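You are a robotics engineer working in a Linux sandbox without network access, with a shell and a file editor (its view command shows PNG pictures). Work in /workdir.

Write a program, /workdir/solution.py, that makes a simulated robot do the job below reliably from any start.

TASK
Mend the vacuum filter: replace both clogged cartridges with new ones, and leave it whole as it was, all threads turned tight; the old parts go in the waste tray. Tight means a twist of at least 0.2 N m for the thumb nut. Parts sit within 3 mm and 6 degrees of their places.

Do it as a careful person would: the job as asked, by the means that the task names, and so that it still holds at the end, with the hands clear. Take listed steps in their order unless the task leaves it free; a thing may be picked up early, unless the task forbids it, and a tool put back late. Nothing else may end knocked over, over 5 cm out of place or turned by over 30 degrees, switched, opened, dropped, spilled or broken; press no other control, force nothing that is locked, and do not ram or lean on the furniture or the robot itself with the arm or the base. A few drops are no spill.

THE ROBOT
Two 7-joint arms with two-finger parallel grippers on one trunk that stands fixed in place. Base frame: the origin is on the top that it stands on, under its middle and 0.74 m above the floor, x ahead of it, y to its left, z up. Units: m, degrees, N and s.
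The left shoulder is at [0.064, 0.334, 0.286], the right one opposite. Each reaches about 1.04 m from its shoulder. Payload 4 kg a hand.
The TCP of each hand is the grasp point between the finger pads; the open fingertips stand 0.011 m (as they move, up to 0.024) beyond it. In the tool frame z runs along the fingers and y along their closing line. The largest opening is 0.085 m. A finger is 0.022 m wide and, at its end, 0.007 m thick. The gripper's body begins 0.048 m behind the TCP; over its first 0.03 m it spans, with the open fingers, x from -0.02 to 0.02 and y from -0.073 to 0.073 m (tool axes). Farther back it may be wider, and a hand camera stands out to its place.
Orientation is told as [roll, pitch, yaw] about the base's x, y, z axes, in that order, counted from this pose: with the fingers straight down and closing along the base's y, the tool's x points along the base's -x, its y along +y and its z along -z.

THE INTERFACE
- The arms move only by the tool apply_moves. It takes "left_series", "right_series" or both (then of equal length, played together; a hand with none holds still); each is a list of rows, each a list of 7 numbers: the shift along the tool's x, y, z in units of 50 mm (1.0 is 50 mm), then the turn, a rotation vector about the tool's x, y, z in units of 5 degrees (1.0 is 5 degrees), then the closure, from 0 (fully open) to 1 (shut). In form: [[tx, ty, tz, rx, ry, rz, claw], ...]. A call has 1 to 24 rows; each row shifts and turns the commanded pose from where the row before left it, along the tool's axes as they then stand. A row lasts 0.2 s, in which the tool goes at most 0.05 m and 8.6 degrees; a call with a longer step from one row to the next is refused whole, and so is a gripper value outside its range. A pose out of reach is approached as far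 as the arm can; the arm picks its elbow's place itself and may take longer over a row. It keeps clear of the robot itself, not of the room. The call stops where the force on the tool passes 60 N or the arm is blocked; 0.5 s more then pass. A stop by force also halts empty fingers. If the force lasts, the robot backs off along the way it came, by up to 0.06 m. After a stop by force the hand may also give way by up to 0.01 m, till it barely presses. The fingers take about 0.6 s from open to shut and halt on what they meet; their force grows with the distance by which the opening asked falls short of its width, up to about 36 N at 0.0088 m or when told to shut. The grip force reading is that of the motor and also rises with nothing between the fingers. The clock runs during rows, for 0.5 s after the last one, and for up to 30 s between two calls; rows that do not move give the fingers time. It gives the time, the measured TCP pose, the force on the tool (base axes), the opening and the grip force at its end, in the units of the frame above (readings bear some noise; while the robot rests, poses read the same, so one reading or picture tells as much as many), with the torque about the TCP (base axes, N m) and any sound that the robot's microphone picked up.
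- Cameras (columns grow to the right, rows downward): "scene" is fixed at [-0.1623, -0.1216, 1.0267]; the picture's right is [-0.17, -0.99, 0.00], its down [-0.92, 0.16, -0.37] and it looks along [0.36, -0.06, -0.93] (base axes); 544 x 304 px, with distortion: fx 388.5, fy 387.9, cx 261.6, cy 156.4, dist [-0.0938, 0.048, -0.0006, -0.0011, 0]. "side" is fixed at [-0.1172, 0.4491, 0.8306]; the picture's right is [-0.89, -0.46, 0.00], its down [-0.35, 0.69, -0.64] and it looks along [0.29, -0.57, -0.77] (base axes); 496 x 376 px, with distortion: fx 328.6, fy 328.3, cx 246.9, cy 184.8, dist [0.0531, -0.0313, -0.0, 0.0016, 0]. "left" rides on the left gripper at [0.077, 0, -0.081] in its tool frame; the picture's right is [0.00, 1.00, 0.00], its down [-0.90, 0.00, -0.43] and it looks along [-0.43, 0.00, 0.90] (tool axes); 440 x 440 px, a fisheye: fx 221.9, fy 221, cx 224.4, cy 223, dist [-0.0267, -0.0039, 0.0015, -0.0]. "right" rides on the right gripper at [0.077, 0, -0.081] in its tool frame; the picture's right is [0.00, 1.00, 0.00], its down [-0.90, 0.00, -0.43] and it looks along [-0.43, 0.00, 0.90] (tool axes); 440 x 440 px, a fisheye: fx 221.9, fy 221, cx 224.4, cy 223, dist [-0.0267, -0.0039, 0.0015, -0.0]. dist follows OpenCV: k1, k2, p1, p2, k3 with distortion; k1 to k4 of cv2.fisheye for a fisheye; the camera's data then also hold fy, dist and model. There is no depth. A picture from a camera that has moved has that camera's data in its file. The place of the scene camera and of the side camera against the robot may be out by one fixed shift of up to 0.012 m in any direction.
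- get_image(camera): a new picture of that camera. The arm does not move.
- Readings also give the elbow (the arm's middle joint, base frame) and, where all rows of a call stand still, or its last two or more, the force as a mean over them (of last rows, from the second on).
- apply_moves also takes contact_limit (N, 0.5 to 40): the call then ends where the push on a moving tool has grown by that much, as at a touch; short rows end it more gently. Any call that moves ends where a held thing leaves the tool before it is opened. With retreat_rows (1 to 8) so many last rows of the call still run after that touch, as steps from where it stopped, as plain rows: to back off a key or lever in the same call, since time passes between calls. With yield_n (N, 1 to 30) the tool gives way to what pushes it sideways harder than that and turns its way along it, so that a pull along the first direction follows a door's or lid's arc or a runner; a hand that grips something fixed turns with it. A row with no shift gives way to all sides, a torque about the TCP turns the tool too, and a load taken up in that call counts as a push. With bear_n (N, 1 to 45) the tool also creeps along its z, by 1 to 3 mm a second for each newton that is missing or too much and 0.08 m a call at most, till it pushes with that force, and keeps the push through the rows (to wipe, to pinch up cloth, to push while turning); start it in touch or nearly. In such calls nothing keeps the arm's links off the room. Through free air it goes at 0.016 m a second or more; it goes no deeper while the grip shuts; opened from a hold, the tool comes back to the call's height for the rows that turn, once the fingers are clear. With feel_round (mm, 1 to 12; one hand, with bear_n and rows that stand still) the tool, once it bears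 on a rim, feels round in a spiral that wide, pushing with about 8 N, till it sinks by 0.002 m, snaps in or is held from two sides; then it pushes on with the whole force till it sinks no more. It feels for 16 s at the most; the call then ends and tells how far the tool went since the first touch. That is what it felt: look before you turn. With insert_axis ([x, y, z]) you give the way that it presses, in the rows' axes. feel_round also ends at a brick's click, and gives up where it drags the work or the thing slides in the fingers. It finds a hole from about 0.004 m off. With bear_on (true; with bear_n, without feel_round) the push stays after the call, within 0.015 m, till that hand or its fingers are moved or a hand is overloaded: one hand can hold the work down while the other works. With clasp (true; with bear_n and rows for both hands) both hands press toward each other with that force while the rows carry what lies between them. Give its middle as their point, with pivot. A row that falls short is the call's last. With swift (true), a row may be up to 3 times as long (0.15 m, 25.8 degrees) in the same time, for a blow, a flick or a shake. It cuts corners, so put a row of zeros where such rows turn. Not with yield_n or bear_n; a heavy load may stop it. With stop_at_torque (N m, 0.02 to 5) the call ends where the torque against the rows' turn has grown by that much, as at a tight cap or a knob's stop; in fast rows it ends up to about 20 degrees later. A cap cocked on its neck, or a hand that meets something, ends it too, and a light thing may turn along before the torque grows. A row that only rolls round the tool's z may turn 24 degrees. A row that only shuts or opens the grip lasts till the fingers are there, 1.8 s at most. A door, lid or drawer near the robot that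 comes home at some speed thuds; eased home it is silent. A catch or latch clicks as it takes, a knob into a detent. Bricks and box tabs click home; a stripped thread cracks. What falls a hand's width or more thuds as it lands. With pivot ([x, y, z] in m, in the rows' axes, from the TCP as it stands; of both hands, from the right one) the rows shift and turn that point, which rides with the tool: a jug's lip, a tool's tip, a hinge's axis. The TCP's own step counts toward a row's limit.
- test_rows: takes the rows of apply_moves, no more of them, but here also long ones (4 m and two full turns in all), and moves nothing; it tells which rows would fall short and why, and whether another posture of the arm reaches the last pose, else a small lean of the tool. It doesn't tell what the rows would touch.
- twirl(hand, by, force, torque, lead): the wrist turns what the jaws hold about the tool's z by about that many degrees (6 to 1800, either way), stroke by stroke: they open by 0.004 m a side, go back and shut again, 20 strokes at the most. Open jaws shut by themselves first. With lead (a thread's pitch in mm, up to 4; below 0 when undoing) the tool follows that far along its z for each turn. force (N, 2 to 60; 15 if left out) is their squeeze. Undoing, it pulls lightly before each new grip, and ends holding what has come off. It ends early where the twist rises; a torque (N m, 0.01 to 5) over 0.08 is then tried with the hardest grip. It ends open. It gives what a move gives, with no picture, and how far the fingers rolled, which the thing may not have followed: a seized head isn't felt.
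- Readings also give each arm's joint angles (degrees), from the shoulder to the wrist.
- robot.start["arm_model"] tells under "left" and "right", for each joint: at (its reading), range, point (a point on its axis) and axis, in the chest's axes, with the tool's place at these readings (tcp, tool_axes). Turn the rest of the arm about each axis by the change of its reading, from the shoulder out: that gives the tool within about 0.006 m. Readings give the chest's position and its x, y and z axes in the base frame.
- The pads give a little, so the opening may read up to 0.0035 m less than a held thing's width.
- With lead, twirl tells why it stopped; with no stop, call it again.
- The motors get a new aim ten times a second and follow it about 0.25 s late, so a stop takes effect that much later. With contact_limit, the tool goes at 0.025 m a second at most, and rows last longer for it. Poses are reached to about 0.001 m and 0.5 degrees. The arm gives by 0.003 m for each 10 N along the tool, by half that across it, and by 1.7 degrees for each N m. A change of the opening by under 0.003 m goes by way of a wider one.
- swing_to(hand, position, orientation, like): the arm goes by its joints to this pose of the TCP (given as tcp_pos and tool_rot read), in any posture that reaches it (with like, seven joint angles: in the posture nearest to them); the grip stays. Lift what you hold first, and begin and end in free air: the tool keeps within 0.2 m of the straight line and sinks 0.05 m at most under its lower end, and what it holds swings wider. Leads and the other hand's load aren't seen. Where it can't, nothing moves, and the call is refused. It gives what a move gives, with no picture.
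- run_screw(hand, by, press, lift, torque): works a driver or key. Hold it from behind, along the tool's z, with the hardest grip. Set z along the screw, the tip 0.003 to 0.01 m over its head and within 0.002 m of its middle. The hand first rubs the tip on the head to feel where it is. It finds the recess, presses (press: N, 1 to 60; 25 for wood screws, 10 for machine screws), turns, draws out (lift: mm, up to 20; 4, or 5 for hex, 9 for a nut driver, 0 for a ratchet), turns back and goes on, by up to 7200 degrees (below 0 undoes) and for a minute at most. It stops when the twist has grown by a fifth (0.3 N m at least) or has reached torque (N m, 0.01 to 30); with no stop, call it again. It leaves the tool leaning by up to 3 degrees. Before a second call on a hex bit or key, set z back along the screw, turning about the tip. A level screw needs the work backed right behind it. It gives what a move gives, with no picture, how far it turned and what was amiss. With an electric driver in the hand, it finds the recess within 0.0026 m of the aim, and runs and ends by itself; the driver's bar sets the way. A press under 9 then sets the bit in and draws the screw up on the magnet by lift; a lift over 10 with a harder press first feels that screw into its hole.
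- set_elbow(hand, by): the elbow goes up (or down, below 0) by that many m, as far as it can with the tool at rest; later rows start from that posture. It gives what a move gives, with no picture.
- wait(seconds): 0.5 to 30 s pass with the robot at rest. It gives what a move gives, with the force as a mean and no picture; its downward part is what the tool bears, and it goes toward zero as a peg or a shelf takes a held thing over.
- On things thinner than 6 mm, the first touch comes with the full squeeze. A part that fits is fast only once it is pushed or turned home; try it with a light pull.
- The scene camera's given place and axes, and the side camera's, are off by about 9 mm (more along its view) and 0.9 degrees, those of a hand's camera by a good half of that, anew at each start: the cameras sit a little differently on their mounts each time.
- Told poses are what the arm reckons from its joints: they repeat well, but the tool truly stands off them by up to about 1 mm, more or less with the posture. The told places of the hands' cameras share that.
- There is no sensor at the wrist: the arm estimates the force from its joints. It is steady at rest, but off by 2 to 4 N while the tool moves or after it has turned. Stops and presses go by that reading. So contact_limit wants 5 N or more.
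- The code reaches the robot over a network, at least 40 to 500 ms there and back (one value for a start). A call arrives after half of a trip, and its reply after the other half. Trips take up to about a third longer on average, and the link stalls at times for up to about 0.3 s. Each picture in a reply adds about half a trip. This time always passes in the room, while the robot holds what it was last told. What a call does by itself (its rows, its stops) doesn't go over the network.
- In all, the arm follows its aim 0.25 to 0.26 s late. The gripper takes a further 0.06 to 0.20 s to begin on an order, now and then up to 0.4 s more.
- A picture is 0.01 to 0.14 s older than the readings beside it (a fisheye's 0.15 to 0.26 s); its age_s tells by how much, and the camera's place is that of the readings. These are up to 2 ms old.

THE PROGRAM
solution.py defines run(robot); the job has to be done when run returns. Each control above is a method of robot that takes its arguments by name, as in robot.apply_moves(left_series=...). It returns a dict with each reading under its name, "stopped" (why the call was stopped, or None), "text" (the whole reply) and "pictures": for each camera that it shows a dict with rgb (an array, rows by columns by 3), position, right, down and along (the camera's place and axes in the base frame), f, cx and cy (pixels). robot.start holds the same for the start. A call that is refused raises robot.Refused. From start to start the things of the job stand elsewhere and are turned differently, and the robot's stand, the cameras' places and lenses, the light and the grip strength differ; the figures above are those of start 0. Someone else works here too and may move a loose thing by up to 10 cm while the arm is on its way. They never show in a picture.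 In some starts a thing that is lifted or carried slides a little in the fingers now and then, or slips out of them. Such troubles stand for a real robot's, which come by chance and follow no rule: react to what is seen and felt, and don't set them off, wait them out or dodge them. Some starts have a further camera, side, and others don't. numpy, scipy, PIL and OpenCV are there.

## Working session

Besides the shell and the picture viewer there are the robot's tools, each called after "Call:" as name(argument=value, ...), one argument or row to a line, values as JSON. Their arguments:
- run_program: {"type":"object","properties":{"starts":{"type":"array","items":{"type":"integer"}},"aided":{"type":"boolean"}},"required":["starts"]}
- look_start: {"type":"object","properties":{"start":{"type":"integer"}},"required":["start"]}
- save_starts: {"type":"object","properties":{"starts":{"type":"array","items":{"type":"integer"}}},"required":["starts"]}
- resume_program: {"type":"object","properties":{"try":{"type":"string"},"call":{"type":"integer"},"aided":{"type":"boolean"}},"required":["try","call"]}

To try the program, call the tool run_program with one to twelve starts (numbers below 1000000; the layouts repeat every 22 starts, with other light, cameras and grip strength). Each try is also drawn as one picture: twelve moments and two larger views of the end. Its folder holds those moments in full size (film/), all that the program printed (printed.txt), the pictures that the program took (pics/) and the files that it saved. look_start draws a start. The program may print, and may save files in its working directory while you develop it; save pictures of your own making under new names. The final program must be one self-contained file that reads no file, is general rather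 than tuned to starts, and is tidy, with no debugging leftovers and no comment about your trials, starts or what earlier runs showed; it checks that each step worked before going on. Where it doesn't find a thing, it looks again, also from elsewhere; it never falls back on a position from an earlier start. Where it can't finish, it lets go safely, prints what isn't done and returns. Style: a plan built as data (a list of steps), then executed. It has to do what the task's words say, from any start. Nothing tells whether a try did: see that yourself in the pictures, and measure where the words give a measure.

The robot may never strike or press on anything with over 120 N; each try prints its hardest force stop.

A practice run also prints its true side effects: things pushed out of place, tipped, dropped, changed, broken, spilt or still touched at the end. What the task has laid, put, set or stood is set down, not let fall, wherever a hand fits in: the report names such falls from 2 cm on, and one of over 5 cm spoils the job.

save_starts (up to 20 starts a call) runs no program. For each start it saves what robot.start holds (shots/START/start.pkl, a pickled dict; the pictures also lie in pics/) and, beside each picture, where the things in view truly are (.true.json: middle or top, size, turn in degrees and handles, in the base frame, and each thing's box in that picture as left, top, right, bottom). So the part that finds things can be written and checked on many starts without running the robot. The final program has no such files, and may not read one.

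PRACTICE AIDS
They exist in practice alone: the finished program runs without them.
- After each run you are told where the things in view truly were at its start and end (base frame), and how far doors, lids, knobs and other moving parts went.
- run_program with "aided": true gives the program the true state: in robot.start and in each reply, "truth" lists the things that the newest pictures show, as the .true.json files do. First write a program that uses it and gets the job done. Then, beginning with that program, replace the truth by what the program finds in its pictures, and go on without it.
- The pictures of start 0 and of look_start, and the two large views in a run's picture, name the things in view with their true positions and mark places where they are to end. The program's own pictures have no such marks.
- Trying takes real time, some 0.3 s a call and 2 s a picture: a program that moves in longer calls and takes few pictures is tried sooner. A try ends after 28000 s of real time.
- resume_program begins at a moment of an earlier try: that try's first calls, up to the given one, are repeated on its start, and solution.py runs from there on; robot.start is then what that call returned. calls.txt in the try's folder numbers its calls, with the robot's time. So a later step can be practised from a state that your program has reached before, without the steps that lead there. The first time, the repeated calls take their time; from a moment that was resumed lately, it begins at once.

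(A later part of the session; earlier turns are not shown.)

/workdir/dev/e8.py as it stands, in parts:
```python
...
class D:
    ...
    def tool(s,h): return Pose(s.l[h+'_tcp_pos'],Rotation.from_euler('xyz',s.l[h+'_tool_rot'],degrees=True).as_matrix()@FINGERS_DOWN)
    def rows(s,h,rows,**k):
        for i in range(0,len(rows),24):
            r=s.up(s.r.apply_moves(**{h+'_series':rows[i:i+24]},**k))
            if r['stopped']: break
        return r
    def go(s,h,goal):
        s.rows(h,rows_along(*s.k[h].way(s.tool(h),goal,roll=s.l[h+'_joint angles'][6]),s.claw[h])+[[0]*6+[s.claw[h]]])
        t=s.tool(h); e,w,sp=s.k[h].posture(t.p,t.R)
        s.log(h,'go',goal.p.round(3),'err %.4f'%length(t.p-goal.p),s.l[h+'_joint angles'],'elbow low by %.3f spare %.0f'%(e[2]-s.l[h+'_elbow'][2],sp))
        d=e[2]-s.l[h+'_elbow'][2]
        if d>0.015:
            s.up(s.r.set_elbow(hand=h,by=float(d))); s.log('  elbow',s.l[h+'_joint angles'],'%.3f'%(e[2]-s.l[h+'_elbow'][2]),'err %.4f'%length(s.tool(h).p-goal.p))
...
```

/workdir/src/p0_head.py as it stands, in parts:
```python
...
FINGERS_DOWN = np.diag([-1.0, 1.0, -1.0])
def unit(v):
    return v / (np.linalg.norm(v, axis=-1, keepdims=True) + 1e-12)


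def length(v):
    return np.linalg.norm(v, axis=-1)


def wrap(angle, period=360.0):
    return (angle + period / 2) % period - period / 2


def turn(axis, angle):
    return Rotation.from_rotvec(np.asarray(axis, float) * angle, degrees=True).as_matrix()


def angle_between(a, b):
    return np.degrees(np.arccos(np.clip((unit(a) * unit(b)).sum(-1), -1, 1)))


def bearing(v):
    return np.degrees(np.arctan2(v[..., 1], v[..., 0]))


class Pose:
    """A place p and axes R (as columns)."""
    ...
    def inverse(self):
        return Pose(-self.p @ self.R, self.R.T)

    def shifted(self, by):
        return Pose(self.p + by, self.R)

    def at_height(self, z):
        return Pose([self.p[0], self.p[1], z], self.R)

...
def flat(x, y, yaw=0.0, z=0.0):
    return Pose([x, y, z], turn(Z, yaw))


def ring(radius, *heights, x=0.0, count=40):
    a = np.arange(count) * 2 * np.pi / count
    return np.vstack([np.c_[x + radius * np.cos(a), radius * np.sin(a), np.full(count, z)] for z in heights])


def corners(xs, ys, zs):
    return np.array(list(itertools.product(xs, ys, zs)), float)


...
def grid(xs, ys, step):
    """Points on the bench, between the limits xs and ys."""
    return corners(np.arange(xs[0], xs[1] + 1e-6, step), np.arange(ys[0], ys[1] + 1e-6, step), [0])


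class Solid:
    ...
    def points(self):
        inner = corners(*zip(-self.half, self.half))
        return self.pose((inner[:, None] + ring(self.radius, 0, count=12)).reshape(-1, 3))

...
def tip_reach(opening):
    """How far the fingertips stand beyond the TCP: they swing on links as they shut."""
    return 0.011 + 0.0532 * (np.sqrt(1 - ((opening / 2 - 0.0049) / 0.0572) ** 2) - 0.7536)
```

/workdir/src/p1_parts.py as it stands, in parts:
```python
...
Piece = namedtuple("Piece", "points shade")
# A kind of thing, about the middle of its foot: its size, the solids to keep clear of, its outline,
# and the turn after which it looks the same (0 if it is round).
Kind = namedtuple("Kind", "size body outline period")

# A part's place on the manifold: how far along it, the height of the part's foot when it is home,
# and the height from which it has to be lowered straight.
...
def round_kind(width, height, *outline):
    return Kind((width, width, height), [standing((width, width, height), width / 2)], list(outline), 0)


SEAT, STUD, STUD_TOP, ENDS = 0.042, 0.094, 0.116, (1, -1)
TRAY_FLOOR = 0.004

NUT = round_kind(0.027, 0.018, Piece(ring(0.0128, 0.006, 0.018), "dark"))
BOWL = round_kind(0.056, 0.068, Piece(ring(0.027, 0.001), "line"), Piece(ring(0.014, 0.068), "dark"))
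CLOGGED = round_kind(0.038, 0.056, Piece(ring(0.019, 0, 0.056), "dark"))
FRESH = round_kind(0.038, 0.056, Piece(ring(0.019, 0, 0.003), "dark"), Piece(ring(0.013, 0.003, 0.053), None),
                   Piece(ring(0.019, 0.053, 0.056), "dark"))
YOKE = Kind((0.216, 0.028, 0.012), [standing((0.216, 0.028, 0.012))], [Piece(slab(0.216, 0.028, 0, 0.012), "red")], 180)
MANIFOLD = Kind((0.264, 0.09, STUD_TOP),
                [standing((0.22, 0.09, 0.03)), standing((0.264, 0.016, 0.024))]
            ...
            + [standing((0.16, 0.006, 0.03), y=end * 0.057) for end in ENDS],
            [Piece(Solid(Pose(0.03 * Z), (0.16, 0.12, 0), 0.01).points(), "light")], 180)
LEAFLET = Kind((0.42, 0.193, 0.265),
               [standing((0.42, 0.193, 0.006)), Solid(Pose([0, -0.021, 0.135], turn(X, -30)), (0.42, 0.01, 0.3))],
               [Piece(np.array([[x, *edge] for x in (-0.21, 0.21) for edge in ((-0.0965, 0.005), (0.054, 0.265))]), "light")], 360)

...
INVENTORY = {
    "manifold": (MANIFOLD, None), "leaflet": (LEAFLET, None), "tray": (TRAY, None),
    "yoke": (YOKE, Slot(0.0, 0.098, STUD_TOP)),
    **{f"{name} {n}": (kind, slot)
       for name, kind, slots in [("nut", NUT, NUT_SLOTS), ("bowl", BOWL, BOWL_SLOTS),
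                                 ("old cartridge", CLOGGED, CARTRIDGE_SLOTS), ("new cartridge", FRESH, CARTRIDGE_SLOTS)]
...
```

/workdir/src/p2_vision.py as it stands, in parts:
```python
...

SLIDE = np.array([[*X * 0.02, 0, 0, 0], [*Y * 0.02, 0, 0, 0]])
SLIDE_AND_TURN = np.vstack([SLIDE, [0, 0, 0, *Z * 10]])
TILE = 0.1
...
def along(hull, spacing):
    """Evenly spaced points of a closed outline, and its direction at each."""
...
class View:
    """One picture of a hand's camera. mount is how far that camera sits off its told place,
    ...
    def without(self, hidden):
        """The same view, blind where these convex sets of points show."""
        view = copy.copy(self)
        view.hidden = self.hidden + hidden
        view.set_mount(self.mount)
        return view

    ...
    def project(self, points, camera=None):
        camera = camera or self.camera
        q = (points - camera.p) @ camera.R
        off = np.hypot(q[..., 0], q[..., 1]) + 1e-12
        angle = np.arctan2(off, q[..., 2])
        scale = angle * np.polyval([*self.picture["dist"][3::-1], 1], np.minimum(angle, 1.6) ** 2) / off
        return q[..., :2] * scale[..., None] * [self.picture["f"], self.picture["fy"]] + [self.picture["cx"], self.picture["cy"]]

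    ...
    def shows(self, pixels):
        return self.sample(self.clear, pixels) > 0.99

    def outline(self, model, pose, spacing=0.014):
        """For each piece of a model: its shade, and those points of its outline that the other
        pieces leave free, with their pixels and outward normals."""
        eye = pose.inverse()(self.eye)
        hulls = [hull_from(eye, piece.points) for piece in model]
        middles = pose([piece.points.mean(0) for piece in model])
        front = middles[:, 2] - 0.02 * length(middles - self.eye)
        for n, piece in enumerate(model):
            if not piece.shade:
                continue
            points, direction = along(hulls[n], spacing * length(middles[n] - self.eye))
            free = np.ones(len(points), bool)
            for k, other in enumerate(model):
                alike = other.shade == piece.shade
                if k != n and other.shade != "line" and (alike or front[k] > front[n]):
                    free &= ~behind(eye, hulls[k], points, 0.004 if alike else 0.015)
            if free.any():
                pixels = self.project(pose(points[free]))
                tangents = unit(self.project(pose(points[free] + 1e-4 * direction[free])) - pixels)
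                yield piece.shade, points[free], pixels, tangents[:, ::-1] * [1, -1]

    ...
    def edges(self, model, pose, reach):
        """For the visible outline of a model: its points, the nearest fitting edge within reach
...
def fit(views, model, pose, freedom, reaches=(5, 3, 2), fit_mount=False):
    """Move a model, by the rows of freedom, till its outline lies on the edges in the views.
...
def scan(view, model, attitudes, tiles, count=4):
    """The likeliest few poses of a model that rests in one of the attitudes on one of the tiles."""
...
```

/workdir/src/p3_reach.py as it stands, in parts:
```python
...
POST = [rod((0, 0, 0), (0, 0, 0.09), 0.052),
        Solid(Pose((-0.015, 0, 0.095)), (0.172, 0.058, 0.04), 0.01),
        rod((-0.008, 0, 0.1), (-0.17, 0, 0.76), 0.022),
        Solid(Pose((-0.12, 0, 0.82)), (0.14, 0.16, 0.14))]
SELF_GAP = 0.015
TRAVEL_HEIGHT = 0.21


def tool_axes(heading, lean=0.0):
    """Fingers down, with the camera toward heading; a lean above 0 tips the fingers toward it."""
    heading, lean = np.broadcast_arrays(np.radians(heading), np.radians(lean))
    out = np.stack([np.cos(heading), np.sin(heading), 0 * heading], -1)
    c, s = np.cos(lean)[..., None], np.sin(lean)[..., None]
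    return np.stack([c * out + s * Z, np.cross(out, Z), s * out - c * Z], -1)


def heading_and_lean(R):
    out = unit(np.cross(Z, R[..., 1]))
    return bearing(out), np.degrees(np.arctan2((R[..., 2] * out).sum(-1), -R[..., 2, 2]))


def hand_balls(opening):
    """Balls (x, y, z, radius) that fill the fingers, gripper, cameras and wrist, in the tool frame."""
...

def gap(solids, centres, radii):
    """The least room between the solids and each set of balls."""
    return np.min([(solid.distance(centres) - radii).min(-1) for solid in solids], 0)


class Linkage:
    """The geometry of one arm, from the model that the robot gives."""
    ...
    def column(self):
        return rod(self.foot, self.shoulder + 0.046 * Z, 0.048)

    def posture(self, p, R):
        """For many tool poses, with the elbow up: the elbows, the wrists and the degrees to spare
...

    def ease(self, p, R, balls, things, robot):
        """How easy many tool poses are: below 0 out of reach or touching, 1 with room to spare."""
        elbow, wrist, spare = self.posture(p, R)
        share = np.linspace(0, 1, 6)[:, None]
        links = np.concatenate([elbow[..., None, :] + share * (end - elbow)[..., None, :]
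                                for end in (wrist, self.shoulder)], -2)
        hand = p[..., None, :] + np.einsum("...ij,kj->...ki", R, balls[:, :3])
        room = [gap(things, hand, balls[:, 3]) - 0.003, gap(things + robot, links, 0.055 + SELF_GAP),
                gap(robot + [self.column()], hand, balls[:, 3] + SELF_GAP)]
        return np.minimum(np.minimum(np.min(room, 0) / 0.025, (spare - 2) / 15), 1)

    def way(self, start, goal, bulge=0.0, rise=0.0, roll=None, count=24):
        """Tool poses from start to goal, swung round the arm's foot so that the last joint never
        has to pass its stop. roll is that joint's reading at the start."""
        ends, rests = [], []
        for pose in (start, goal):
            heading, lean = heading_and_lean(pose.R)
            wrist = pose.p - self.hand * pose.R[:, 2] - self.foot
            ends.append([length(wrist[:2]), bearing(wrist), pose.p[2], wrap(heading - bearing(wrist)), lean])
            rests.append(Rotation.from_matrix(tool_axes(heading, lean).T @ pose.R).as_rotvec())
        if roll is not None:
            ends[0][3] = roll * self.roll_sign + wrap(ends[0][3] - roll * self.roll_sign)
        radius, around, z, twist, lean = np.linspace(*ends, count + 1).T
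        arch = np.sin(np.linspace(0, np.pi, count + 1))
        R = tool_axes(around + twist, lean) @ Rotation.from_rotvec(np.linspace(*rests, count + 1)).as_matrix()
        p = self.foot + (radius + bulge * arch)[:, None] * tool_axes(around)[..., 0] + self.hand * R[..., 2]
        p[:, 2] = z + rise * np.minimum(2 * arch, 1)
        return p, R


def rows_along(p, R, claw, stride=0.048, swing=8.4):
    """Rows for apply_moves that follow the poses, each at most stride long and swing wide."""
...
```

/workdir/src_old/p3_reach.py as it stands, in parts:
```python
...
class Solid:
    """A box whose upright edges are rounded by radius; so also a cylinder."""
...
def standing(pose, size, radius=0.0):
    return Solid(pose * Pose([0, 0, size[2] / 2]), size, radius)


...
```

View /workdir/v/a.png

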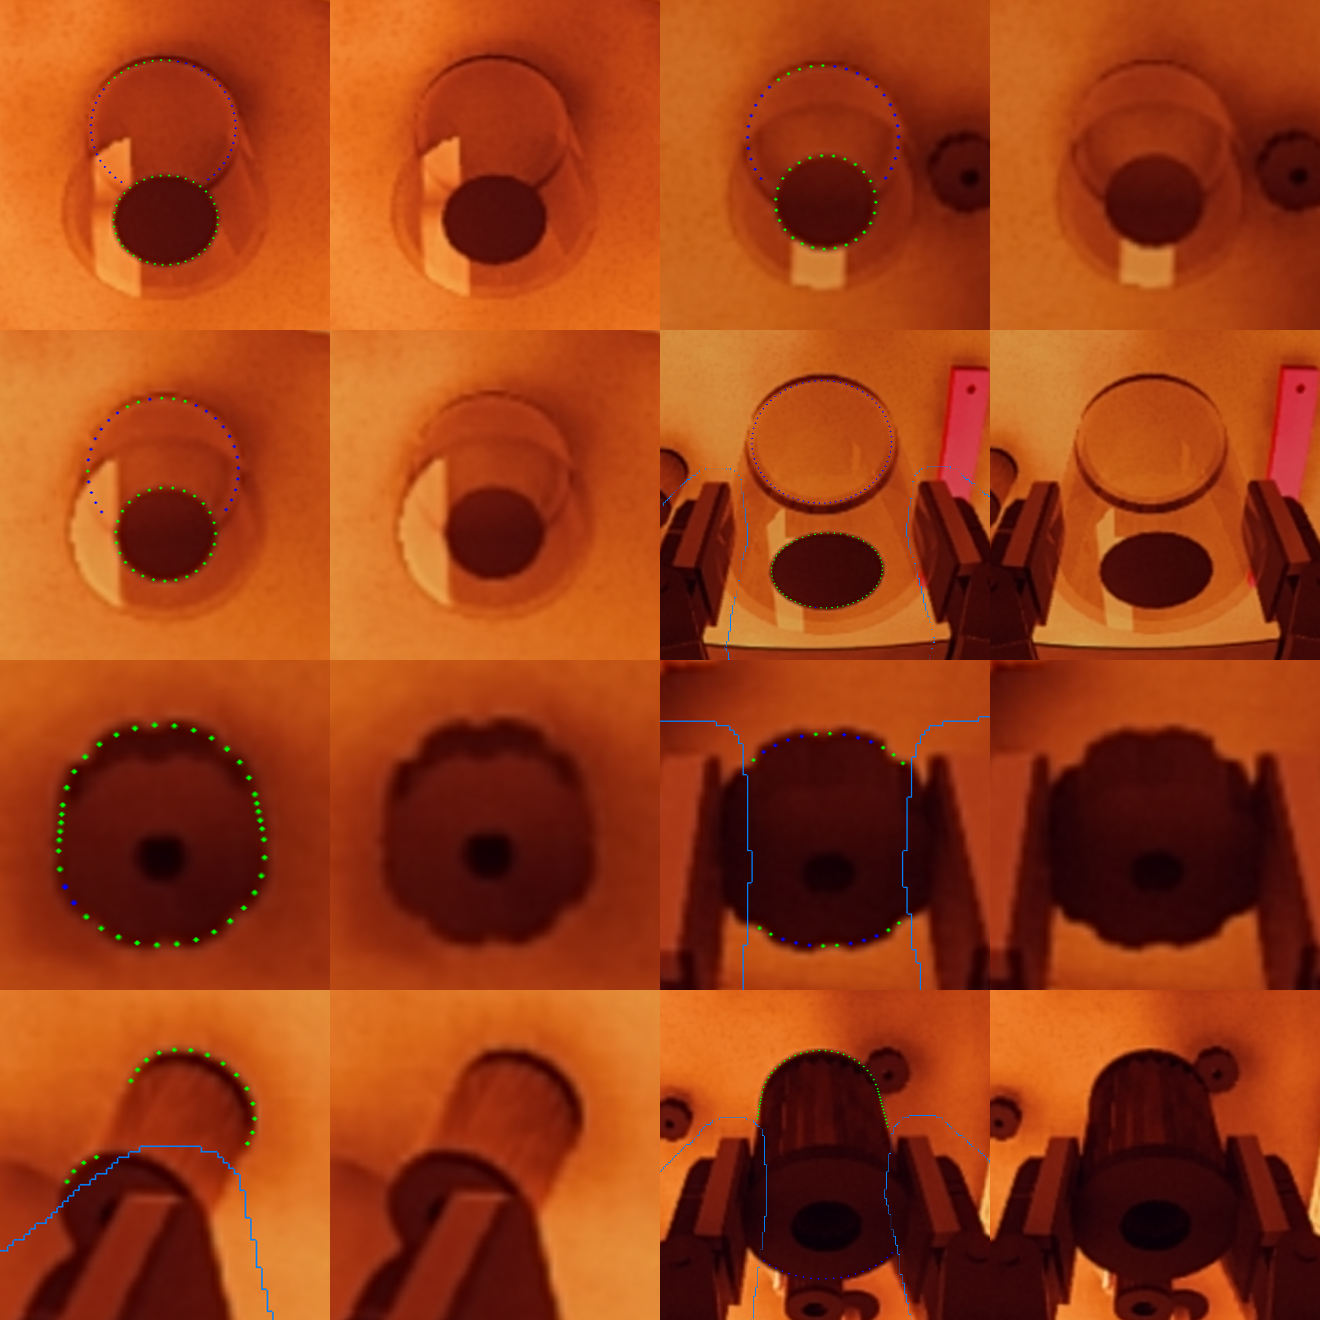

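```bash
cd /workdir && python3 - <<'E'
import re
s=open('src/p1_parts.py').read()
s=s.replace('''# and the turn after which it looks the same (0 if it is round).
Kind = namedtuple("Kind", "size body outline period")''','''# and the yaws at which to look for it (only one if it is round).
Kind = namedtuple("Kind", "size body outline yaws")''').replace("list(outline), 0)","list(outline), [0])")
s=s.replace('ring(0.027, 0.001)','ring(0.0283, 0.002)')
s=s.replace('''YOKE = Kind((0.216, 0.028, 0.012), [standing((0.216, 0.028, 0.012))], [Piece''','''YOKE = Kind((0.216, 0.028, 0.012), [standing((0.216, 0.028, 0.012))],
            [Piece''').replace("], 180)","], range(0, 180, 5))").replace('"light")], 360)','"light")],\n               range(-135, -44, 3))')
open('src/p1_parts.py','w').write(s)
s=open('src/p2_vision.py').read()
s=s.replace('''SLIDE = np.array([[*X * 0.02, 0, 0, 0], [*Y * 0.02, 0, 0, 0]])
SLIDE_AND_TURN = np.vstack([SLIDE, [0, 0, 0, *Z * 10]])''','''SLIDE_AND_TURN = np.array([[*X * 0.02, 0, 0, 0], [*Y * 0.02, 0, 0, 0], [0, 0, 0, *Z * 10]])''')
s=s.replace('''spacing * length(middles[n] - self.eye))''','''spacing * (1 + (piece.shade == "line")) * length(middles[n] - self.eye))''')
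open('src/p2_vision.py','w').write(s)
s=open('src/p3_reach.py').read()
a=s.index('    def ease('); b=s.index('    def way(')
s=s[:a]+'''    def strain(self, p, R, balls, things, robot):
        """How cramped many tool poses are: 0 with room to spare, BLOCKED or more out of reach or touching."""
        elbow, wrist, spare = self.posture(p, R)
        share = np.linspace(0, 1, 6)[:, None]
        links = np.concatenate([elbow[..., None, :] + share * (end - elbow)[..., None, :]
                                for end in (wrist, self.shoulder)], -2)
        hand = carried(p, R, balls)
        gaps = ([gap([solid], hand, balls[:, 3] + 0.003) for solid in things]
                + [gap([solid], hand, balls[:, 3] + SELF_GAP) for solid in robot + [self.column()]]
                + [gap(things + robot, links, 0.055 + SELF_GAP)])
        want = np.maximum(1 - np.array([*np.array(gaps) / 0.025, (spare - 2) / 15]), 0)
        return (want ** 2).sum(0) + np.where(want.max(0) > 1, BLOCKED * want.max(0), 0)

    def serves(self, points):
        """Which points the hand can work at with its fingers straight down."""
        return abs(length((points - self.foot)[..., :2]) - 0.46) < 0.21

'''+s[b:]
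s=s.replace("TRAVEL_HEIGHT = 0.21\n","BLOCKED = 100.0\n")
s=s.replace('''def gap(''','''def carried(p, R, balls):
    """The middles of the balls at each of many tool poses."""
    return p[..., None, :] + np.einsum("...ij,kj->...ki", R, balls[:, :3])


def gap(''')
open('src/p3_reach.py','w').write(s)
E
cat > src/p4_arm.py <<'E'
# ---------------------------------------------------------------- the arms

WIDE_OPEN = 0.085
GRIP_SLACK = 0.006
TOUCH = 6.0


class Mishap(Exception):
    """Something went otherwise than meant; the step may be tried again from where things stand."""


class Arm:
    """One arm's controls. load is the thing in its fingers."""

    def __init__(self, robot, side, readings):
        self.robot, self.side, self.readings = robot, side, readings
        self.linkage = Linkage(robot.start["arm_model"][side], np.array(robot.start["chest position"]))
        self.claw, self.mount, self.load = 0.0, None, None

    def read(self, name):
        return np.array(self.readings[f"{self.side}_{name}"])

    @property
    def pose(self):
        return Pose(self.read("tcp_pos"), Rotation.from_euler("xyz", self.read("tool_rot"), degrees=True).as_matrix() @ FINGERS_DOWN)

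    def call(self, control, **arguments):
        try:
            reply = getattr(self.robot, control)(**arguments)
        except self.robot.Refused as refusal:
            raise Mishap(f"{control} was refused: {refusal}") from refusal
        self.readings.update(reply)
        if self.load and self.read("opening") < self.load.width - GRIP_SLACK:
            thing = self.let_go()
            thing.lost = thing.fallen = True
            raise Mishap(f"{thing.name} slipped out of the fingers")
        return reply

    def play(self, rows, **limits):
        """Run the rows; tell whether one of the limits ended them."""
        for first in range(0, len(rows), 24):
            stopped = self.call("apply_moves", **{f"{self.side}_series": rows[first:first + 24]}, **limits)["stopped"]
            if stopped and not limits:
                raise Mishap(f"the {self.side} arm was stopped: {stopped}")
            if stopped:
                return True
        return False

    def still(self, count=1):
        return [[0.0] * 6 + [self.claw]] * count

    def line(self, goal, stride=0.03, **limits):
        here = self.pose
        return self.play(rows_along(np.array([here.p, goal.p]), np.array([here.R, goal.R]), self.claw, stride), **limits)

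    def settle(self, goal):
        """Take out the small error that a move leaves."""
        for _ in range(3):
            if length(self.pose.p - goal.p) > 0.0003 or angle_between(self.pose.R.T, goal.R.T).max() > 0.2:
                self.line(goal)

    def feel_way(self, goal, stride):
        """Go straight toward goal; tell whether something is in the way. The force reading is rough,
        so a touch counts only when it is felt twice at one place."""
        touch = None
        for _ in range(8):
            if not self.line(goal, stride, contact_limit=TOUCH):
                return False
            if touch is not None and abs(self.pose.p[2] - touch) < 0.0006:
                break
            touch = self.pose.p[2]
        return True

    def raise_elbow(self):
        sag = self.linkage.posture(self.pose.p, self.pose.R)[0][2] - self.read("elbow")[2]
        if sag > 0.015:
            self.call("set_elbow", hand=self.side, by=float(sag))

    def open_to(self, opening):
        self.claw = float(np.clip(1 - opening / WIDE_OPEN, 0, 1))
        self.play(self.still(2))

    def take_up(self, thing):
        """Shut the fingers on a thing, which they centre between them."""
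        self.open_to(0.0)
        if abs(self.read("opening") - thing.width) > GRIP_SLACK:
            self.open_to(thing.width + 0.024)
            thing.lost = thing.fallen = True
            raise Mishap(f"the fingers did not find {thing.name}")
        thing.put(thing.pose, self)
        thing.local.p[1] = 0.0
        self.load, thing.fallen = thing, False

    def let_go(self, bearer=None):
        thing, self.load = self.load, None
        thing.put(thing.pose, bearer)
        return thing

    def twirl(self, by, **settings):
        """Turn a nut; tell how far the fingers rolled, and why they stopped if they did."""
        reply = self.call("twirl", hand=self.side, by=by, lead=float(np.sign(by)) * PITCH_MM, **settings)
        self.claw = float(1 - self.read("opening") / WIDE_OPEN)
        return abs(reply["fingers rolled"]), reply["stopped"] or ""

    def twist(self):
        """The torque against a clockwise turn, as a mean of several readings."""
        return np.mean([self.call("wait", seconds=0.5)[f"{self.side}_ft_torque"][2] for _ in range(4)])

    def snap(self):
        self.call("wait", seconds=0.5)
        picture = self.call("get_image", camera=self.side)["pictures"][self.side]
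        return View(picture, self.pose, self.read("opening"), self.mount)


E
sed -i 's/^TRAY_FLOOR = 0.004/TRAY_FLOOR, PITCH_MM = 0.004, 1.0/' src/p1_parts.py
cat > src/p5_bench.py <<'E'
# ---------------------------------------------------------------- what is known of the bench

AREA = ((-0.1, 0.5), (-0.5, 0.5))
GOOD_MATCH, FAIR_MATCH = 0.55, 0.35
MOVED = 0.008


class Thing:
    """A thing and where it is. local is its pose on what bears it: a thing, an arm or the bench (None).
    It is lost while its place isn't known, fallen while it may lie any way up, slid while it sits
    askew in the fingers, and settled once it has been put down and checked."""

    def __init__(self, name, kind, slot):
        self.name, self.kind, self.slot = name, kind, slot
        self.round, self.width, self.height = len(kind.yaws) == 1, kind.size[1], kind.size[2]
        self.on, self.local = None, None
        self.lost, self.fallen, self.slid, self.settled = True, False, False, False

    def put(self, pose, on=None):
        self.on, self.local = on, on.pose.inverse() * pose if on else pose
        self.lost = self.slid = False

    @property
    def pose(self):
        return self.on.pose * self.local if self.on else self.local

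    @property
    def middle(self):
        return self.pose(self.height / 2 * Z)

    def solids(self):
        return [solid.moved(self.pose) for solid in self.kind.body]

    def levels(self):
        """The heights of its lowest and highest points."""
        heights = np.vstack([solid.points() for solid in self.solids()])[:, 2]
        return heights.min(), heights.max()

    def balls(self, grip):
        """Balls that fill it, in the frame of a tool that holds it at the pose grip."""
        if self.round:
            middles, radius = corners([0], [0], (self.height / 4, self.height * 3 / 4)), np.hypot(self.width / 2, self.height / 4)
        else:
            middles, radius = corners(np.linspace(-0.46, 0.46, 12) * self.kind.size[0], [0], [self.height / 2]), 0.64 * self.width
        return np.c_[grip(middles), np.full(len(middles), radius)]

    def attitudes(self):
        """The ways in which it may rest on the bench."""
        return [flat(0, 0, yaw) for yaw in self.kind.yaws]


class Bench:
    def __init__(self, stand):
        self.things = {name: Thing(name, *entry) for name, entry in INVENTORY.items()}
        self.manifold, self.leaflet, self.tray = (self.things[name] for name in ("manifold", "leaflet", "tray"))
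        self.stand, self.wall = stand, 0.42
        for thing in self.things.values():
            if thing.slot and thing.kind is not FRESH:
                self.seat(thing)

    def seat(self, thing):
        thing.on, thing.local, thing.lost = self.manifold, Pose([thing.slot.x, 0, thing.slot.home]), False

    def others(self, but=None):
        """The things that stand at known places."""
        return [thing for thing in self.things.values() if thing is not but and not thing.lost
                and not isinstance(thing.on, Arm) and not (thing.on and thing.on.lost)]

    def solids(self, but=None):
        return [solid for thing in self.others(but) for solid in thing.solids()]

    def room(self):
        """The bench top, and the bounds to keep within: the wall behind the leaflet, and more
        distance from it beside the bench, where no camera has checked."""
        return [Solid(Pose(-Z), (4, 4, 2)), Solid(Pose((self.wall + 1) * X), (2, 4, 4)), Solid(Pose(-1.3 * X), (2, 4, 4)),
                *(Solid(Pose([self.wall + 0.94, side * 1.4, 0]), (2, 2, 4)) for side in ENDS)]

    def model(self, thing):
        """A thing's outline; the manifold's includes its nuts and yoke, and is hidden by its cartridges."""
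        riders = [part for part in self.things.values() if part.on is thing is self.manifold and part.kind is not BOWL]
        return thing.kind.outline + [
            Piece(part.local(piece.points), piece.shade if part.kind in (NUT, YOKE) else None) for part in riders
            for piece in (part.kind.outline if part.kind is not FRESH else CLOGGED.outline)]

    def single_out(self, view, thing):
        """The view without what could hide a thing or be taken for it."""
        others = [other for other in self.others(thing) if not other.on is thing is self.manifold]
        if thing.on and not thing.lost:
            shade = thing.kind.outline[-1].shade
            hidden = [other.pose(piece.points) for other in others for piece in other.kind.outline if piece.shade == shade]
        else:
            hidden = [solid.points() for other in others for solid in other.solids()]
            hidden += [np.minimum(solid.points(), [9, 9, view.eye[2] - 0.01]) for solid in self.stand]
        return view.without(hidden)

    def measure(self, view, thing):
        return fit([self.single_out(view, thing)], self.model(thing), thing.pose, SLIDE_AND_TURN)

    def detect(self, view, thing, within=np.inf):
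        """Search a view for a thing, within some distance of where it was; note its place if it shows."""
        tiles = grid(*AREA, TILE)
        tiles = tiles[length(tiles - view.eye) < 0.68]
        if thing.local:
            tiles = tiles[length((tiles - thing.pose.p)[:, :2]) < within + TILE / 2]
        view, model = self.single_out(view, thing), self.model(thing)
        fits = [fit([copy.copy(view)], model, guess, SLIDE_AND_TURN, (6, 4, 3, 2), not view.calibrated)
                for guess in scan(view, [piece for piece in model if piece.shade], thing.attitudes(), tiles)]
        fits = [found for found in fits if found.match > GOOD_MATCH and found.seen > 0.7]
        if not fits:
            return False
        pose = max(fits, key=lambda found: found.match * found.seen).pose
        if thing.local and not thing.round and abs(wrap(pose.yaw - thing.pose.yaw)) > 90:
            pose = pose * flat(0, 0, 180)
        thing.put(pose)
        return True

    def notice(self, view):
        """Follow any thing that the view shows to have been moved; tell which."""
        moved = []
        for thing in self.others():
            if thing.on or length(thing.middle - view.eye) > 0.5:
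                continue
            before, found = thing.pose, self.measure(view, thing)
            gone = found.seen > 0.6 and (found.match < FAIR_MATCH or length(found.pose.p - before.p) > MOVED)
            if gone and self.detect(view, thing, 0.12) and length(thing.pose.p - before.p) > MOVED:
                moved.append(thing.name)
        return moved

    def sight(self, view, thing):
        """Take a thing's exact place from a close view of it."""
        before, found = thing.pose, self.measure(view, thing)
        if found.match > GOOD_MATCH or (found.match > FAIR_MATCH and not self.detect(view, thing, 0.12)):
            thing.put(found.pose, thing.on)
        elif not self.detect(view, thing, 0.12):
            thing.lost = True
            raise Mishap(f"{thing.name} is not where it was")
        if length(thing.pose.p - before.p) > MOVED:
            raise Mishap(f"{thing.name} has been moved")

    def check_grip(self, view, thing):
        """See how a thing sits in the fingers, and whether it has slid there."""
        ahead = np.cross(Z, view.tool.R[:, 1])
        freedom = np.array([[*ahead * 0.02, 0, 0, 0]]) if thing.round else SLIDE_AND_TURN
        found = fit([self.single_out(view, thing)], thing.kind.outline, thing.pose, freedom, (8, 5, 3, 2))
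        if found.seen < 0.15:
            return
        if found.match < FAIR_MATCH or length(found.pose.p - thing.pose.p) > 0.002:
            thing.slid = True
        else:
            thing.put(found.pose, thing.on)

    def spots(self, thing, bearer, arms):
        """Where the foot of a thing could go on a bearer, and what speaks against each place."""
        if bearer is self.tray:
            spots = bearer.pose(corners((-0.04, 0.04), (-0.018, 0, 0.018), [TRAY_FLOOR]))
            return spots, np.zeros(len(spots))
        home = self.manifold.pose([[thing.slot.x, 0, thing.slot.home]])
        if bearer is self.manifold:
            return home, np.zeros(1)
        spots = grid((0.02, self.wall - 0.06), (-0.32, 0.32), 0.016)
        handy = np.any([arm.linkage.serves(spots) & arm.linkage.serves(home) for arm in arms], 0)
        spots = spots[handy & (gap(self.stand, spots[:, None] + 0.08 * Z, 0) > 0.06)]
        return spots, 3 * length(spots - thing.middle * [1, 1, 0])


E
cat > src/p6_job.py <<'E'
# ---------------------------------------------------------------- the job

HEADINGS = np.arange(0.0, 360.0, 15.0)
LEANS = (0, -15, 15, -30, 30, -45, 45, 60)
TRAVEL_HEIGHT, LOOKOUT_HEIGHT = 0.2, 0.34
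FINGER_ROOM = 0.022
RUN_ON = 1620
TIGHT, FIRM = 0.2, 0.38
LAST_STROKE = 96


class Job:
    """The actions of the plan. One arm works at a time; the other waits beside the bench."""

    def __init__(self, robot):
        readings = dict(robot.start)
        self.arms = [Arm(robot, side, readings) for side in ("right", "left")]
        self.arm = self.arms[0]
        self.bench = Bench(POST[:3] + [arm.linkage.column() for arm in self.arms])
        self.survey = []

    # -- getting about

    def strain(self, arm, p, R, balls, but=None):
        """How cramped tool poses are for an arm, while the other one waits."""
        other = self.arms[arm is self.arms[0]]
        waiting = other.linkage.solids(other.read("joint angles") if arm is self.arm else other.linkage.waiting)
        return arm.linkage.strain(p, R, balls, self.bench.room() + self.bench.solids(but), POST + waiting)

    def rise(self, height=TRAVEL_HEIGHT):
        if self.arm.pose.p[2] < height - 0.005:
            self.arm.line(self.arm.pose.at_height(height), 0.015 if self.arm.load else 0.03)

    def travel(self, goal):
        """Lift the hand clear and bring it to goal by the freest of several ways."""
        arm = self.arm
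        self.rise()
        balls = hand_balls(arm.read("opening"))
        if arm.load:
            balls = np.vstack([balls, arm.load.balls(arm.load.local)])
        detours = list(itertools.product((0, 0.04, -0.04, 0.08, -0.08, 0.14, -0.14), (0, 0.05, 0.12, 0.2)))
        p, R = map(np.array, zip(*(arm.linkage.way(arm.pose, goal, *detour, arm.read("joint angles")[6]) for detour in detours)))
        strain = self.strain(arm, p, R, balls)
        best = np.argmin(strain.mean(1) + strain.max(1) + 4 * np.abs(detours).sum(1))
        if strain[best].max() > max(BLOCKED, 1.2 * strain[best, 0]):
            raise Mishap(f"the {arm.side} hand has no free way")
        arm.play(rows_along(p[best], R[best], arm.claw, 0.03 if arm.load else 0.048))
        arm.raise_elbow()
        if length(arm.pose.p - goal.p) > 0.003:
            arm.line(goal)
        if length(arm.pose.p - goal.p) > 0.006 or angle_between(arm.pose.R.T, goal.R.T).max() > 3:
            raise Mishap(f"the {arm.side} hand fell short of its goal")

    def use(self, arm):
        """Give the work to an arm, once the other has gone to wait beside the bench."""
        if arm is not self.arm:
            foot = self.arm.linkage.foot
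            R = tool_axes(np.sign(foot[1]) * WAITING_BEARING)
            self.travel(Pose(foot + 0.36 * R[:, 0] + 0.37 * Z, R))
            self.arm = arm

    def draw_in(self):
        for arm in self.arms:
            self.arm, foot = arm, arm.linkage.foot
            self.rise(0.38)
            arm.line(Pose(foot + 0.24 * unit((arm.pose.p - foot) * [1, 1, 0]) + 0.38 * Z, arm.pose.R))
        self.use(self.arms[0])

    # -- looking

    def look(self):
        """Take a picture; check the grip in it, and that nothing has been moved."""
        view, load = self.arm.snap(), self.arm.load
        if load:
            if not load.slid:
                self.bench.check_grip(view, load)
            view = view.without([solid.points() for solid in load.solids()])
        moved = self.bench.notice(view) if view.calibrated else []
        if moved:
            raise Mishap(f"{' and '.join(moved)} has been moved")
        return view

    def look_over(self, cells, doubt, used):
        """Look from the unused lookout that shows most of the doubtful cells of the bench."""
        radius, around, twist = corners((0.26, 0.33, 0.4, 0.48), range(-120, 121, 15), range(-150, 151, 30)).T
        R, choices = tool_axes(around + twist), []
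        for arm in [self.arm] if self.arm.load else self.arms:
            p = arm.linkage.foot + radius[:, None] * tool_axes(around)[..., 0] + LOOKOUT_HEIGHT * Z
            gain = in_sight(p, R, cells, [other.linkage.foot for other in self.arms]) @ doubt
            gain *= (1.0 if arm is self.arm else 0.6) / (1 + self.strain(arm, p, R, hand_balls(WIDE_OPEN))) ** 2
            for view in used:
                gain[(length(p - view.tool.p) < 0.06) & (angle_between(R[..., 0], view.tool.R[:, 0]) < 40)] = 0
            choices.append((gain.max(), arm, Pose(p[gain.argmax()], R[gain.argmax()])))
        _, arm, lookout = max(choices, key=lambda choice: choice[0])
        self.use(arm)
        self.travel(lookout)
        return self.look()

    def find(self, name):
        """Search for a thing, from one lookout after another."""
        bench, thing = self.bench, self.bench.things[name]
        cells, new = grid(*AREA, 0.04), thing.local is None
        near, spread = (0.2 * X, 0.5) if new else (thing.middle * [1, 1, 0], 0.1)
        doubt = np.exp(-length(cells - near) / spread) * (gap(bench.solids() + bench.stand + bench.room()[1:2], cells[:, None], 0) > 0.01)
        views = self.survey if new else []
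        for n in range(12):
            if n == len(views):
                views.append(self.look_over(cells, doubt, views))
            if bench.detect(views[n], thing):
                if new and thing is bench.leaflet:
                    bench.wall = thing.solids()[0].points()[:, 0].max()
                return
            view = bench.single_out(views[n], thing)
            doubt[view.shows(view.project(cells)) & (length(cells - view.eye) < SIGHT)] *= 0.1
        raise Mishap(f"{name} is nowhere to be seen")

    def find_lost(self):
        for thing in self.bench.things.values():
            if thing.lost and thing.local:
                self.find(thing.name)

    def calibrate(self, side):
        """Learn how a hand's camera sits, from three views round the filter."""
        arm, manifold, views = self.arms[side == "left"], self.bench.manifold, []
        self.use(arm)
        centre, shifts = manifold.pose.p, grid((-0.1, 0.1), (-0.1, 0.1), 0.02)
        for twist, height in ((100, 0.2), (0, 0.26), (-100, 0.2)):
            R = tool_axes(np.full(len(shifts), bearing(centre - arm.linkage.foot) + twist * arm.linkage.roll_sign))
            p = centre - 0.03 * R[..., 0] + height * Z + shifts
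            best = np.argmin(self.strain(arm, p, R, hand_balls(WIDE_OPEN)) + 10 * length(shifts))
            self.travel(Pose(p[best], R[best]))
            views.append(arm.snap())
        model = self.bench.model(manifold)
        pose = fit(views, model, manifold.pose, SLIDE_AND_TURN, (16, 12, 8, 5, 3, 2, 2), fit_mount=True).pose
        checks = [fit([view], model, pose, SLIDE_AND_TURN, (3, 2)) for view in views]
        if any(check.match < 0.45 or length(check.pose.p - pose.p) > 0.002 for check in checks):
            manifold.lost = True
            raise Mishap("the views of the filter do not agree")
        arm.mount = views[0].mount
        manifold.put(pose)

    # -- choosing how to hold and where to set down

    def grasps(self, thing, lean):
        """Tool poses that hold a thing at its middle, with the fingertips above what it rests on."""
        pose = thing.pose
        erect = abs(pose.tilt - 90) > 45
        headings = HEADINGS if thing.round and erect else bearing(pose.R[:, 2 if thing.round else 0]) + np.array([0, 180])
        R = tool_axes(headings, lean)
        tips = abs(R[0, 2]) @ [0.011, 0, tip_reach(thing.width)]
        height = max(thing.middle[2] + (0.017 if erect else 0.004), thing.levels()[0] + tips + 0.004)
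        return np.tile([*thing.middle[:2], height], (len(R), 1)), R

    def setting(self, arm, thing, grip, bearer, like):
        """The cost and the tool pose, turned much like the axes like, to set a thing that is held at
        grip down on a bearer. It is set upright, or on its side if it is held upside down."""
        lean = np.degrees(np.arctan2(grip.R[0, 2], -grip.R[2, 2]))
        lying = abs(lean) > 90
        if bearer is self.bench.manifold and abs(lean) > 5:
            return np.inf, None
        lean -= 90 * np.sign(lean) * lying
        headings = heading_and_lean(like)[0] + HEADINGS
        if bearer is self.bench.manifold and not thing.round:
            headings = np.array([bearer.pose.yaw - bearing(tool_axes(0, lean) @ grip.R[:, 0])])
        spots, cost = self.bench.spots(thing, bearer, self.arms)
        spot, heading = np.indices((len(spots), len(headings))).reshape(2, -1)
        R = tool_axes(headings, lean)[heading]
        p = spots[spot] + lying * thing.width / 2 * Z - R @ grip(lying * thing.height / 2 * Z)
        cost = cost[spot] + angle_between(R[..., 1], like[:, 1]) / 300 + BLOCKED * (arm.linkage.posture(p, R)[2] < 2)
        if bearer is not self.bench.manifold:
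            balls = thing.balls(grip)
            centres = carried(p, R, balls)
            room = gap(self.bench.solids(thing) + self.bench.stand + self.bench.edges(bearer), centres, balls[:, 3])
            cost += 2 * np.maximum(1 - room / 0.05, 0) ** 2 + BLOCKED * (room < 0.008)
        few = np.argsort(cost)[:1200]
        p, R, balls = p[few], R[few], hand_balls(thing.width + FINGER_ROOM)
        cost = cost[few] + self.column_strain(arm, p, R, balls, thing)
        return cost.min(), Pose(p[cost.argmin()], R[cost.argmin()])

    def column_strain(self, arm, p, R, balls, but=None):
        """The worst strain on the way straight down to each pose."""
        return np.max([self.strain(arm, p + share * (TRAVEL_HEIGHT - p[:, 2:]) * Z, R, balls, but) for share in (0, 0.4, 1)], 0)

    def choose(self, thing, bearer):
        """The arm and the grasp that bring a thing to a bearer most easily, or None."""
        options, choice, least = [], None, BLOCKED
        for arm, lean in itertools.product(self.arms, LEANS if thing.round and not self.screwed(thing) else [0]):
            p, R = self.grasps(thing, lean)
            cost = self.column_strain(arm, p, R, hand_balls(thing.width + FINGER_ROOM), thing) + abs(lean) / 20
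            cost += angle_between(R[..., 1], arm.pose.R[:, 1]) / 600 if arm is self.arm else 0.8
            options += [(cost[n], arm, Pose(p[n], R[n])) for n in np.argsort(cost)[:2 if len(p) == 2 else 1]]
        for cost, arm, grasp in sorted(options, key=lambda option: option[0]):
            grip = grasp.inverse() * thing.pose
            if cost < least and (grip.R[2, 2] < 0 or thing.pose.tilt > 135):
                cost += self.setting(arm, thing, grip, bearer, grasp.R)[0]
                if cost < least:
                    choice, least = (arm, grasp), cost
        return choice

    # -- handling

    def screwed(self, thing):
        return thing.kind is NUT and thing.on is self.bench.manifold

    def reach(self, thing, arm, grasp):
        """Bring the open fingers round a thing, taking its place anew from high up and from close by."""
        self.use(arm)
        self.travel(grasp.at_height(TRAVEL_HEIGHT))
        arm.open_to(thing.width + FINGER_ROOM)
        hover = min(thing.levels()[1] + 0.045, TRAVEL_HEIGHT)
        for stage in range(2):
            before = thing.pose
            self.bench.sight(self.look(), thing.on if thing.on is self.bench.manifold else thing)
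            erect = thing.round and abs(before.tilt - 90) > 45
            grasp = grasp.shifted(thing.pose.p - before.p) if erect else thing.pose * before.inverse() * grasp
            arm.settle(grasp.at_height(hover))
        if arm.feel_way(grasp, 0.004):
            raise Mishap(f"the fingers met something on the way down to {thing.name}")
        arm.settle(grasp)
        if length(arm.pose.p - grasp.p) > 0.002:
            raise Mishap(f"the {arm.side} hand fell short of {thing.name}")

    def take(self, thing, bearer):
        """Pick a thing up so that it can go to a bearer, or else to a handier spot on the bench."""
        choice = self.choose(thing, bearer) or self.choose(thing, None)
        if not choice:
            raise Mishap(f"no hand can get at {thing.name}")
        self.reach(thing, *choice)
        thing.settled = False
        if self.screwed(thing):
            self.unscrew(thing)
        self.arm.take_up(thing)
        self.rise()

    def unscrew(self, nut):
        for _ in range(6):
            if "come off" in self.arm.twirl(-1200, force=30)[1]:
                nut.local = nut.local.at_height(STUD_TOP)
                return
        raise Mishap(f"{nut.name} does not come off")

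    def set_down(self, thing, bearer, goal):
        """Stand the held thing on the bench or in the tray, and see that it stands."""
        arm = self.arm
        view = self.look()
        if bearer:
            self.bench.sight(view, bearer)
        arm.line(goal.shifted(0.07 * Z))
        touched = arm.feel_way(goal.shifted(0.008 * Z), 0.005) or arm.feel_way(goal.shifted(-0.006 * Z), 0.0015)
        if not touched or arm.pose.p[2] - goal.p[2] > (0.03 if thing.slid else 0.012):
            raise Mishap(f"{thing.name} did not come to rest at the height of its place")
        arm.let_go().put(Pose(thing.pose.p + (goal.p - arm.pose.p) * Z, thing.pose.R), bearer)
        arm.open_to(thing.width + FINGER_ROOM)
        self.rise(thing.levels()[1] + 0.07)
        thing.fallen = True
        self.bench.sight(arm.snap(), thing)
        thing.fallen, thing.settled = False, thing.pose.tilt < 20

    def mount(self, thing):
        """Put the held part on its place on the manifold, and feel that it is home."""
        arm, manifold, slot = self.arm, self.bench.manifold, thing.slot
        for stage in range(2):
            self.bench.sight(self.look(), manifold)
            if thing.slid:
                raise Mishap(f"{thing.name} slid in the fingers")
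            turned = Pose(R=turn(Z, 0 if thing.round else manifold.pose.yaw - thing.pose.yaw) @ arm.pose.R)
            R = tool_axes(turned.yaw)
            home = Pose(manifold.pose([slot.x, 0, slot.home]) - R @ thing.local.p, R)
            arm.settle(home.shifted((slot.entry - slot.home + (0.004 if stage else 0.015)) * Z))
        if thing.kind is NUT:
            home = home.shifted((STUD_TOP - slot.home) * Z)
        elif not arm.feel_way(home.shifted(0.009 * Z), 0.003) and thing.kind is BOWL:
            arm.settle(home.shifted(0.009 * Z))
        arm.feel_way(home.shifted(-0.005 * Z), 0.001)
        if arm.pose.p[2] - home.p[2] > 0.0025 and thing.kind is not NUT:
            arm.play(arm.still(5), bear_n=8, feel_round=4)
            arm.feel_way(arm.pose.at_height(home.p[2] - 0.005), 0.001)
        if abs(arm.pose.p[2] - home.p[2]) > 0.0025:
            thing.slid = True
            raise Mishap(f"{thing.name} did not go home")
        self.bench.seat(arm.let_go())
        if thing.kind is NUT:
            self.run_on(thing)
        arm.open_to(thing.width + FINGER_ROOM)
        self.rise(thing.levels()[1] + 0.06)
        self.check_seat(arm.snap(), thing)

    def run_on(self, nut):
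        """Turn a nut most of the way down its stud."""
        left = RUN_ON
        for _ in range(5):
            left -= self.arm.twirl(left, force=20, torque=0.3)[0]
            if left < 90:
                return
        raise Mishap(f"{nut.name} binds on its thread")

    def check_seat(self, view, thing):
        """See that a part which was felt to be home has stayed there."""
        thing.settled = True
        self.bench.sight(view, self.bench.manifold)
        found = self.bench.measure(view, thing)
        if found.seen > 0.5 and found.match < 0.15:
            thing.put(thing.pose)
            thing.lost, thing.fallen, thing.settled = True, True, False
            raise Mishap(f"{thing.name} has not stayed on the filter")

    def move(self, name, where):
        """Bring a part to the manifold, the tray or a free spot on the bench, in as many legs as it takes."""
        thing, bearer = self.bench.things[name], self.bench.things.get(where)
        for _ in range(5):
            if thing.on is bearer and thing.settled:
                return
            if self.arm.load is not thing:
                self.take(thing, bearer)
            for target in (None if thing.slid and bearer is self.bench.manifold else bearer, None):
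                cost, goal = self.setting(self.arm, thing, thing.local, target, self.arm.pose.R)
                if cost < BLOCKED:
                    break
            else:
                raise Mishap(f"there is no room to set {name} down")
            self.travel(goal.at_height(TRAVEL_HEIGHT))
            if target is self.bench.manifold:
                self.mount(thing)
            else:
                self.set_down(thing, target, goal)
        raise Mishap(f"{name} does not get to the {where}")

    def reach_to_turn(self, nut):
        """Bring the fingers round a nut, with room for the last stroke."""
        p, R = self.grasps(nut, 0)
        choices = []
        for arm in self.arms:
            strain = self.column_strain(arm, p, R, hand_balls(nut.width + FINGER_ROOM), nut)
            cost = np.max([np.roll(strain, n) for n in range(2 + LAST_STROKE // 15)], 0)
            cost += angle_between(R[..., 1], arm.pose.R[:, 1]) / 600 if arm is self.arm else 0.8
            choices.append((cost.min(), arm, Pose(p[0], R[cost.argmin()])))
        self.reach(nut, *min(choices, key=lambda choice: choice[0])[1:])

    def tighten(self, name):
        """Turn a nut down till it bears, then on with the hardest grip till the twist is measured to be
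        enough. The hand presses down meanwhile, so that the filter does not turn along."""
        nut = self.bench.things[name]
        self.move(name, "manifold")
        self.reach_to_turn(nut)
        if not any(self.arm.twirl(900, force=20, torque=0.3)[1] for _ in range(3)):
            nut.settled = False
            raise Mishap(f"{name} has not caught its thread")
        self.reach_to_turn(nut)
        arm, twists = self.arm, []
        idle = arm.twist()
        arm.open_to(0.0)
        arm.line(arm.pose.shifted(-0.003 * Z))
        while len(twists) < LAST_STROKE // 8 and not (len(twists) > 1 and np.mean(twists[-2:]) - idle > FIRM):
            arm.play([[0, 0, 0, 0, 0, 0.8, 1]] * 2)
            twists.append(arm.twist())
        arm.play([[0, 0, -0.06, 0, 0, 0, 1]])
        arm.open_to(nut.width + FINGER_ROOM)
        twist = np.convolve(twists, [0.5, 0.5], "valid").max() - (idle + arm.twist()) / 2
        if twist < 1.25 * TIGHT:
            raise Mishap(f"{name} took only {twist:.2f} N m")
        print(f"{name} is tight: {twist:.2f} N m")

    def inspect(self):
        """From above, with the hand clear: the yoke and the nuts are on their places."""
        bench = self.bench
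        self.rise(0.26)
        self.arm.open_to(WIDE_OPEN)
        view = self.look_over(bench.manifold.pose(corners((-0.15, 0, 0.15), (-0.08, 0.08), [0])), np.ones(6), [])
        bench.sight(view, bench.manifold)
        for thing in bench.others():
            if thing.kind is NUT or thing.kind is YOKE:
                found = bench.measure(view, thing)
                if found.seen > 0.5 and length(found.pose.p - thing.pose.p) > 0.003:
                    raise Mishap(f"{thing.name} is off its place")

    def give_up(self):
        """Set down what is held, and lift the hand clear."""
        for _ in range(3):
            try:
                if self.arm.load:
                    self.move(self.arm.load.name, "bench")
                self.arm.open_to(self.arm.read("opening") + 0.01)
                return self.rise(0.26)
            except Mishap as mishap:
                print(f"letting go: {mishap}")


E
cat > src/p7_plan.py <<'E'
# ---------------------------------------------------------------- the plan

TRIES = 8

PLAN = [
    ("draw the hands in", Job.draw_in),
    ("find the filter", Job.find, "manifold"),
    ("find the leaflet", Job.find, "leaflet"),
    ("find a new cartridge", Job.find, "new cartridge 1"),
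    ("find the other new cartridge", Job.find, "new cartridge 2"),
    ("check the right hand's camera", Job.calibrate, "right"),
    ("find the waste tray", Job.find, "tray"),
    ("check the left hand's camera", Job.calibrate, "left"),
    ("unscrew the first thumb nut", Job.move, "nut 1", "bench"),
    ("unscrew the second thumb nut", Job.move, "nut 2", "bench"),
    ("lift off the yoke", Job.move, "yoke", "bench"),
    ("lift off the first bowl", Job.move, "bowl 1", "bench"),
    ("lift off the second bowl", Job.move, "bowl 2", "bench"),
    ("put the first clogged cartridge in the tray", Job.move, "old cartridge 1", "tray"),
    ("put the second clogged cartridge in the tray", Job.move, "old cartridge 2", "tray"),
    ("fit the first new cartridge", Job.move, "new cartridge 1", "manifold"),
    ("fit the second new cartridge", Job.move, "new cartridge 2", "manifold"),
    ("put the first bowl back", Job.move, "bowl 1", "manifold"),
    ("put the second bowl back", Job.move, "bowl 2", "manifold"),
    ("put the yoke back", Job.move, "yoke", "manifold"),
    ("screw the first thumb nut on", Job.move, "nut 1", "manifold"),
    ("screw the second thumb nut on", Job.move, "nut 2", "manifold"),
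    ("tighten the second thumb nut", Job.tighten, "nut 2"),
    ("tighten the first thumb nut", Job.tighten, "nut 1"),
    ("look the filter over", Job.inspect),
]


def attempt(job, title, action, *arguments):
    """Do one step, going on from where things stand after each mishap; tell whether it got done."""
    for _ in range(TRIES):
        try:
            job.find_lost()
            action(job, *arguments)
            return True
        except Mishap as mishap:
            print(f"{title}: {mishap}")
    return False


def run(robot):
    job = Job(robot)
    for n, step in enumerate(PLAN):
        if not attempt(job, *step):
            job.give_up()
            print("Not done: " + "; ".join(title for title, *_ in PLAN[n:]))
            return
    print("The filter is mended.")
E
python3 - <<'E'
import pickle,numpy as np
s=pickle.load(open('/workdir/shots/0/start.pkl','rb'))
for h in ('left','right'): print({k:np.round(v,3).tolist() for k,v in s['arm_model'][h].items()})
E
```

```text
Traceback (most recent call last):
  File "<stdin>", line 3, in <module>
numpy._core._exceptions._UFuncOutputCastingError: Cannot cast ufunc 'multiply' output from dtype('float64') to dtype('bool') with casting rule 'same_kind'
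```

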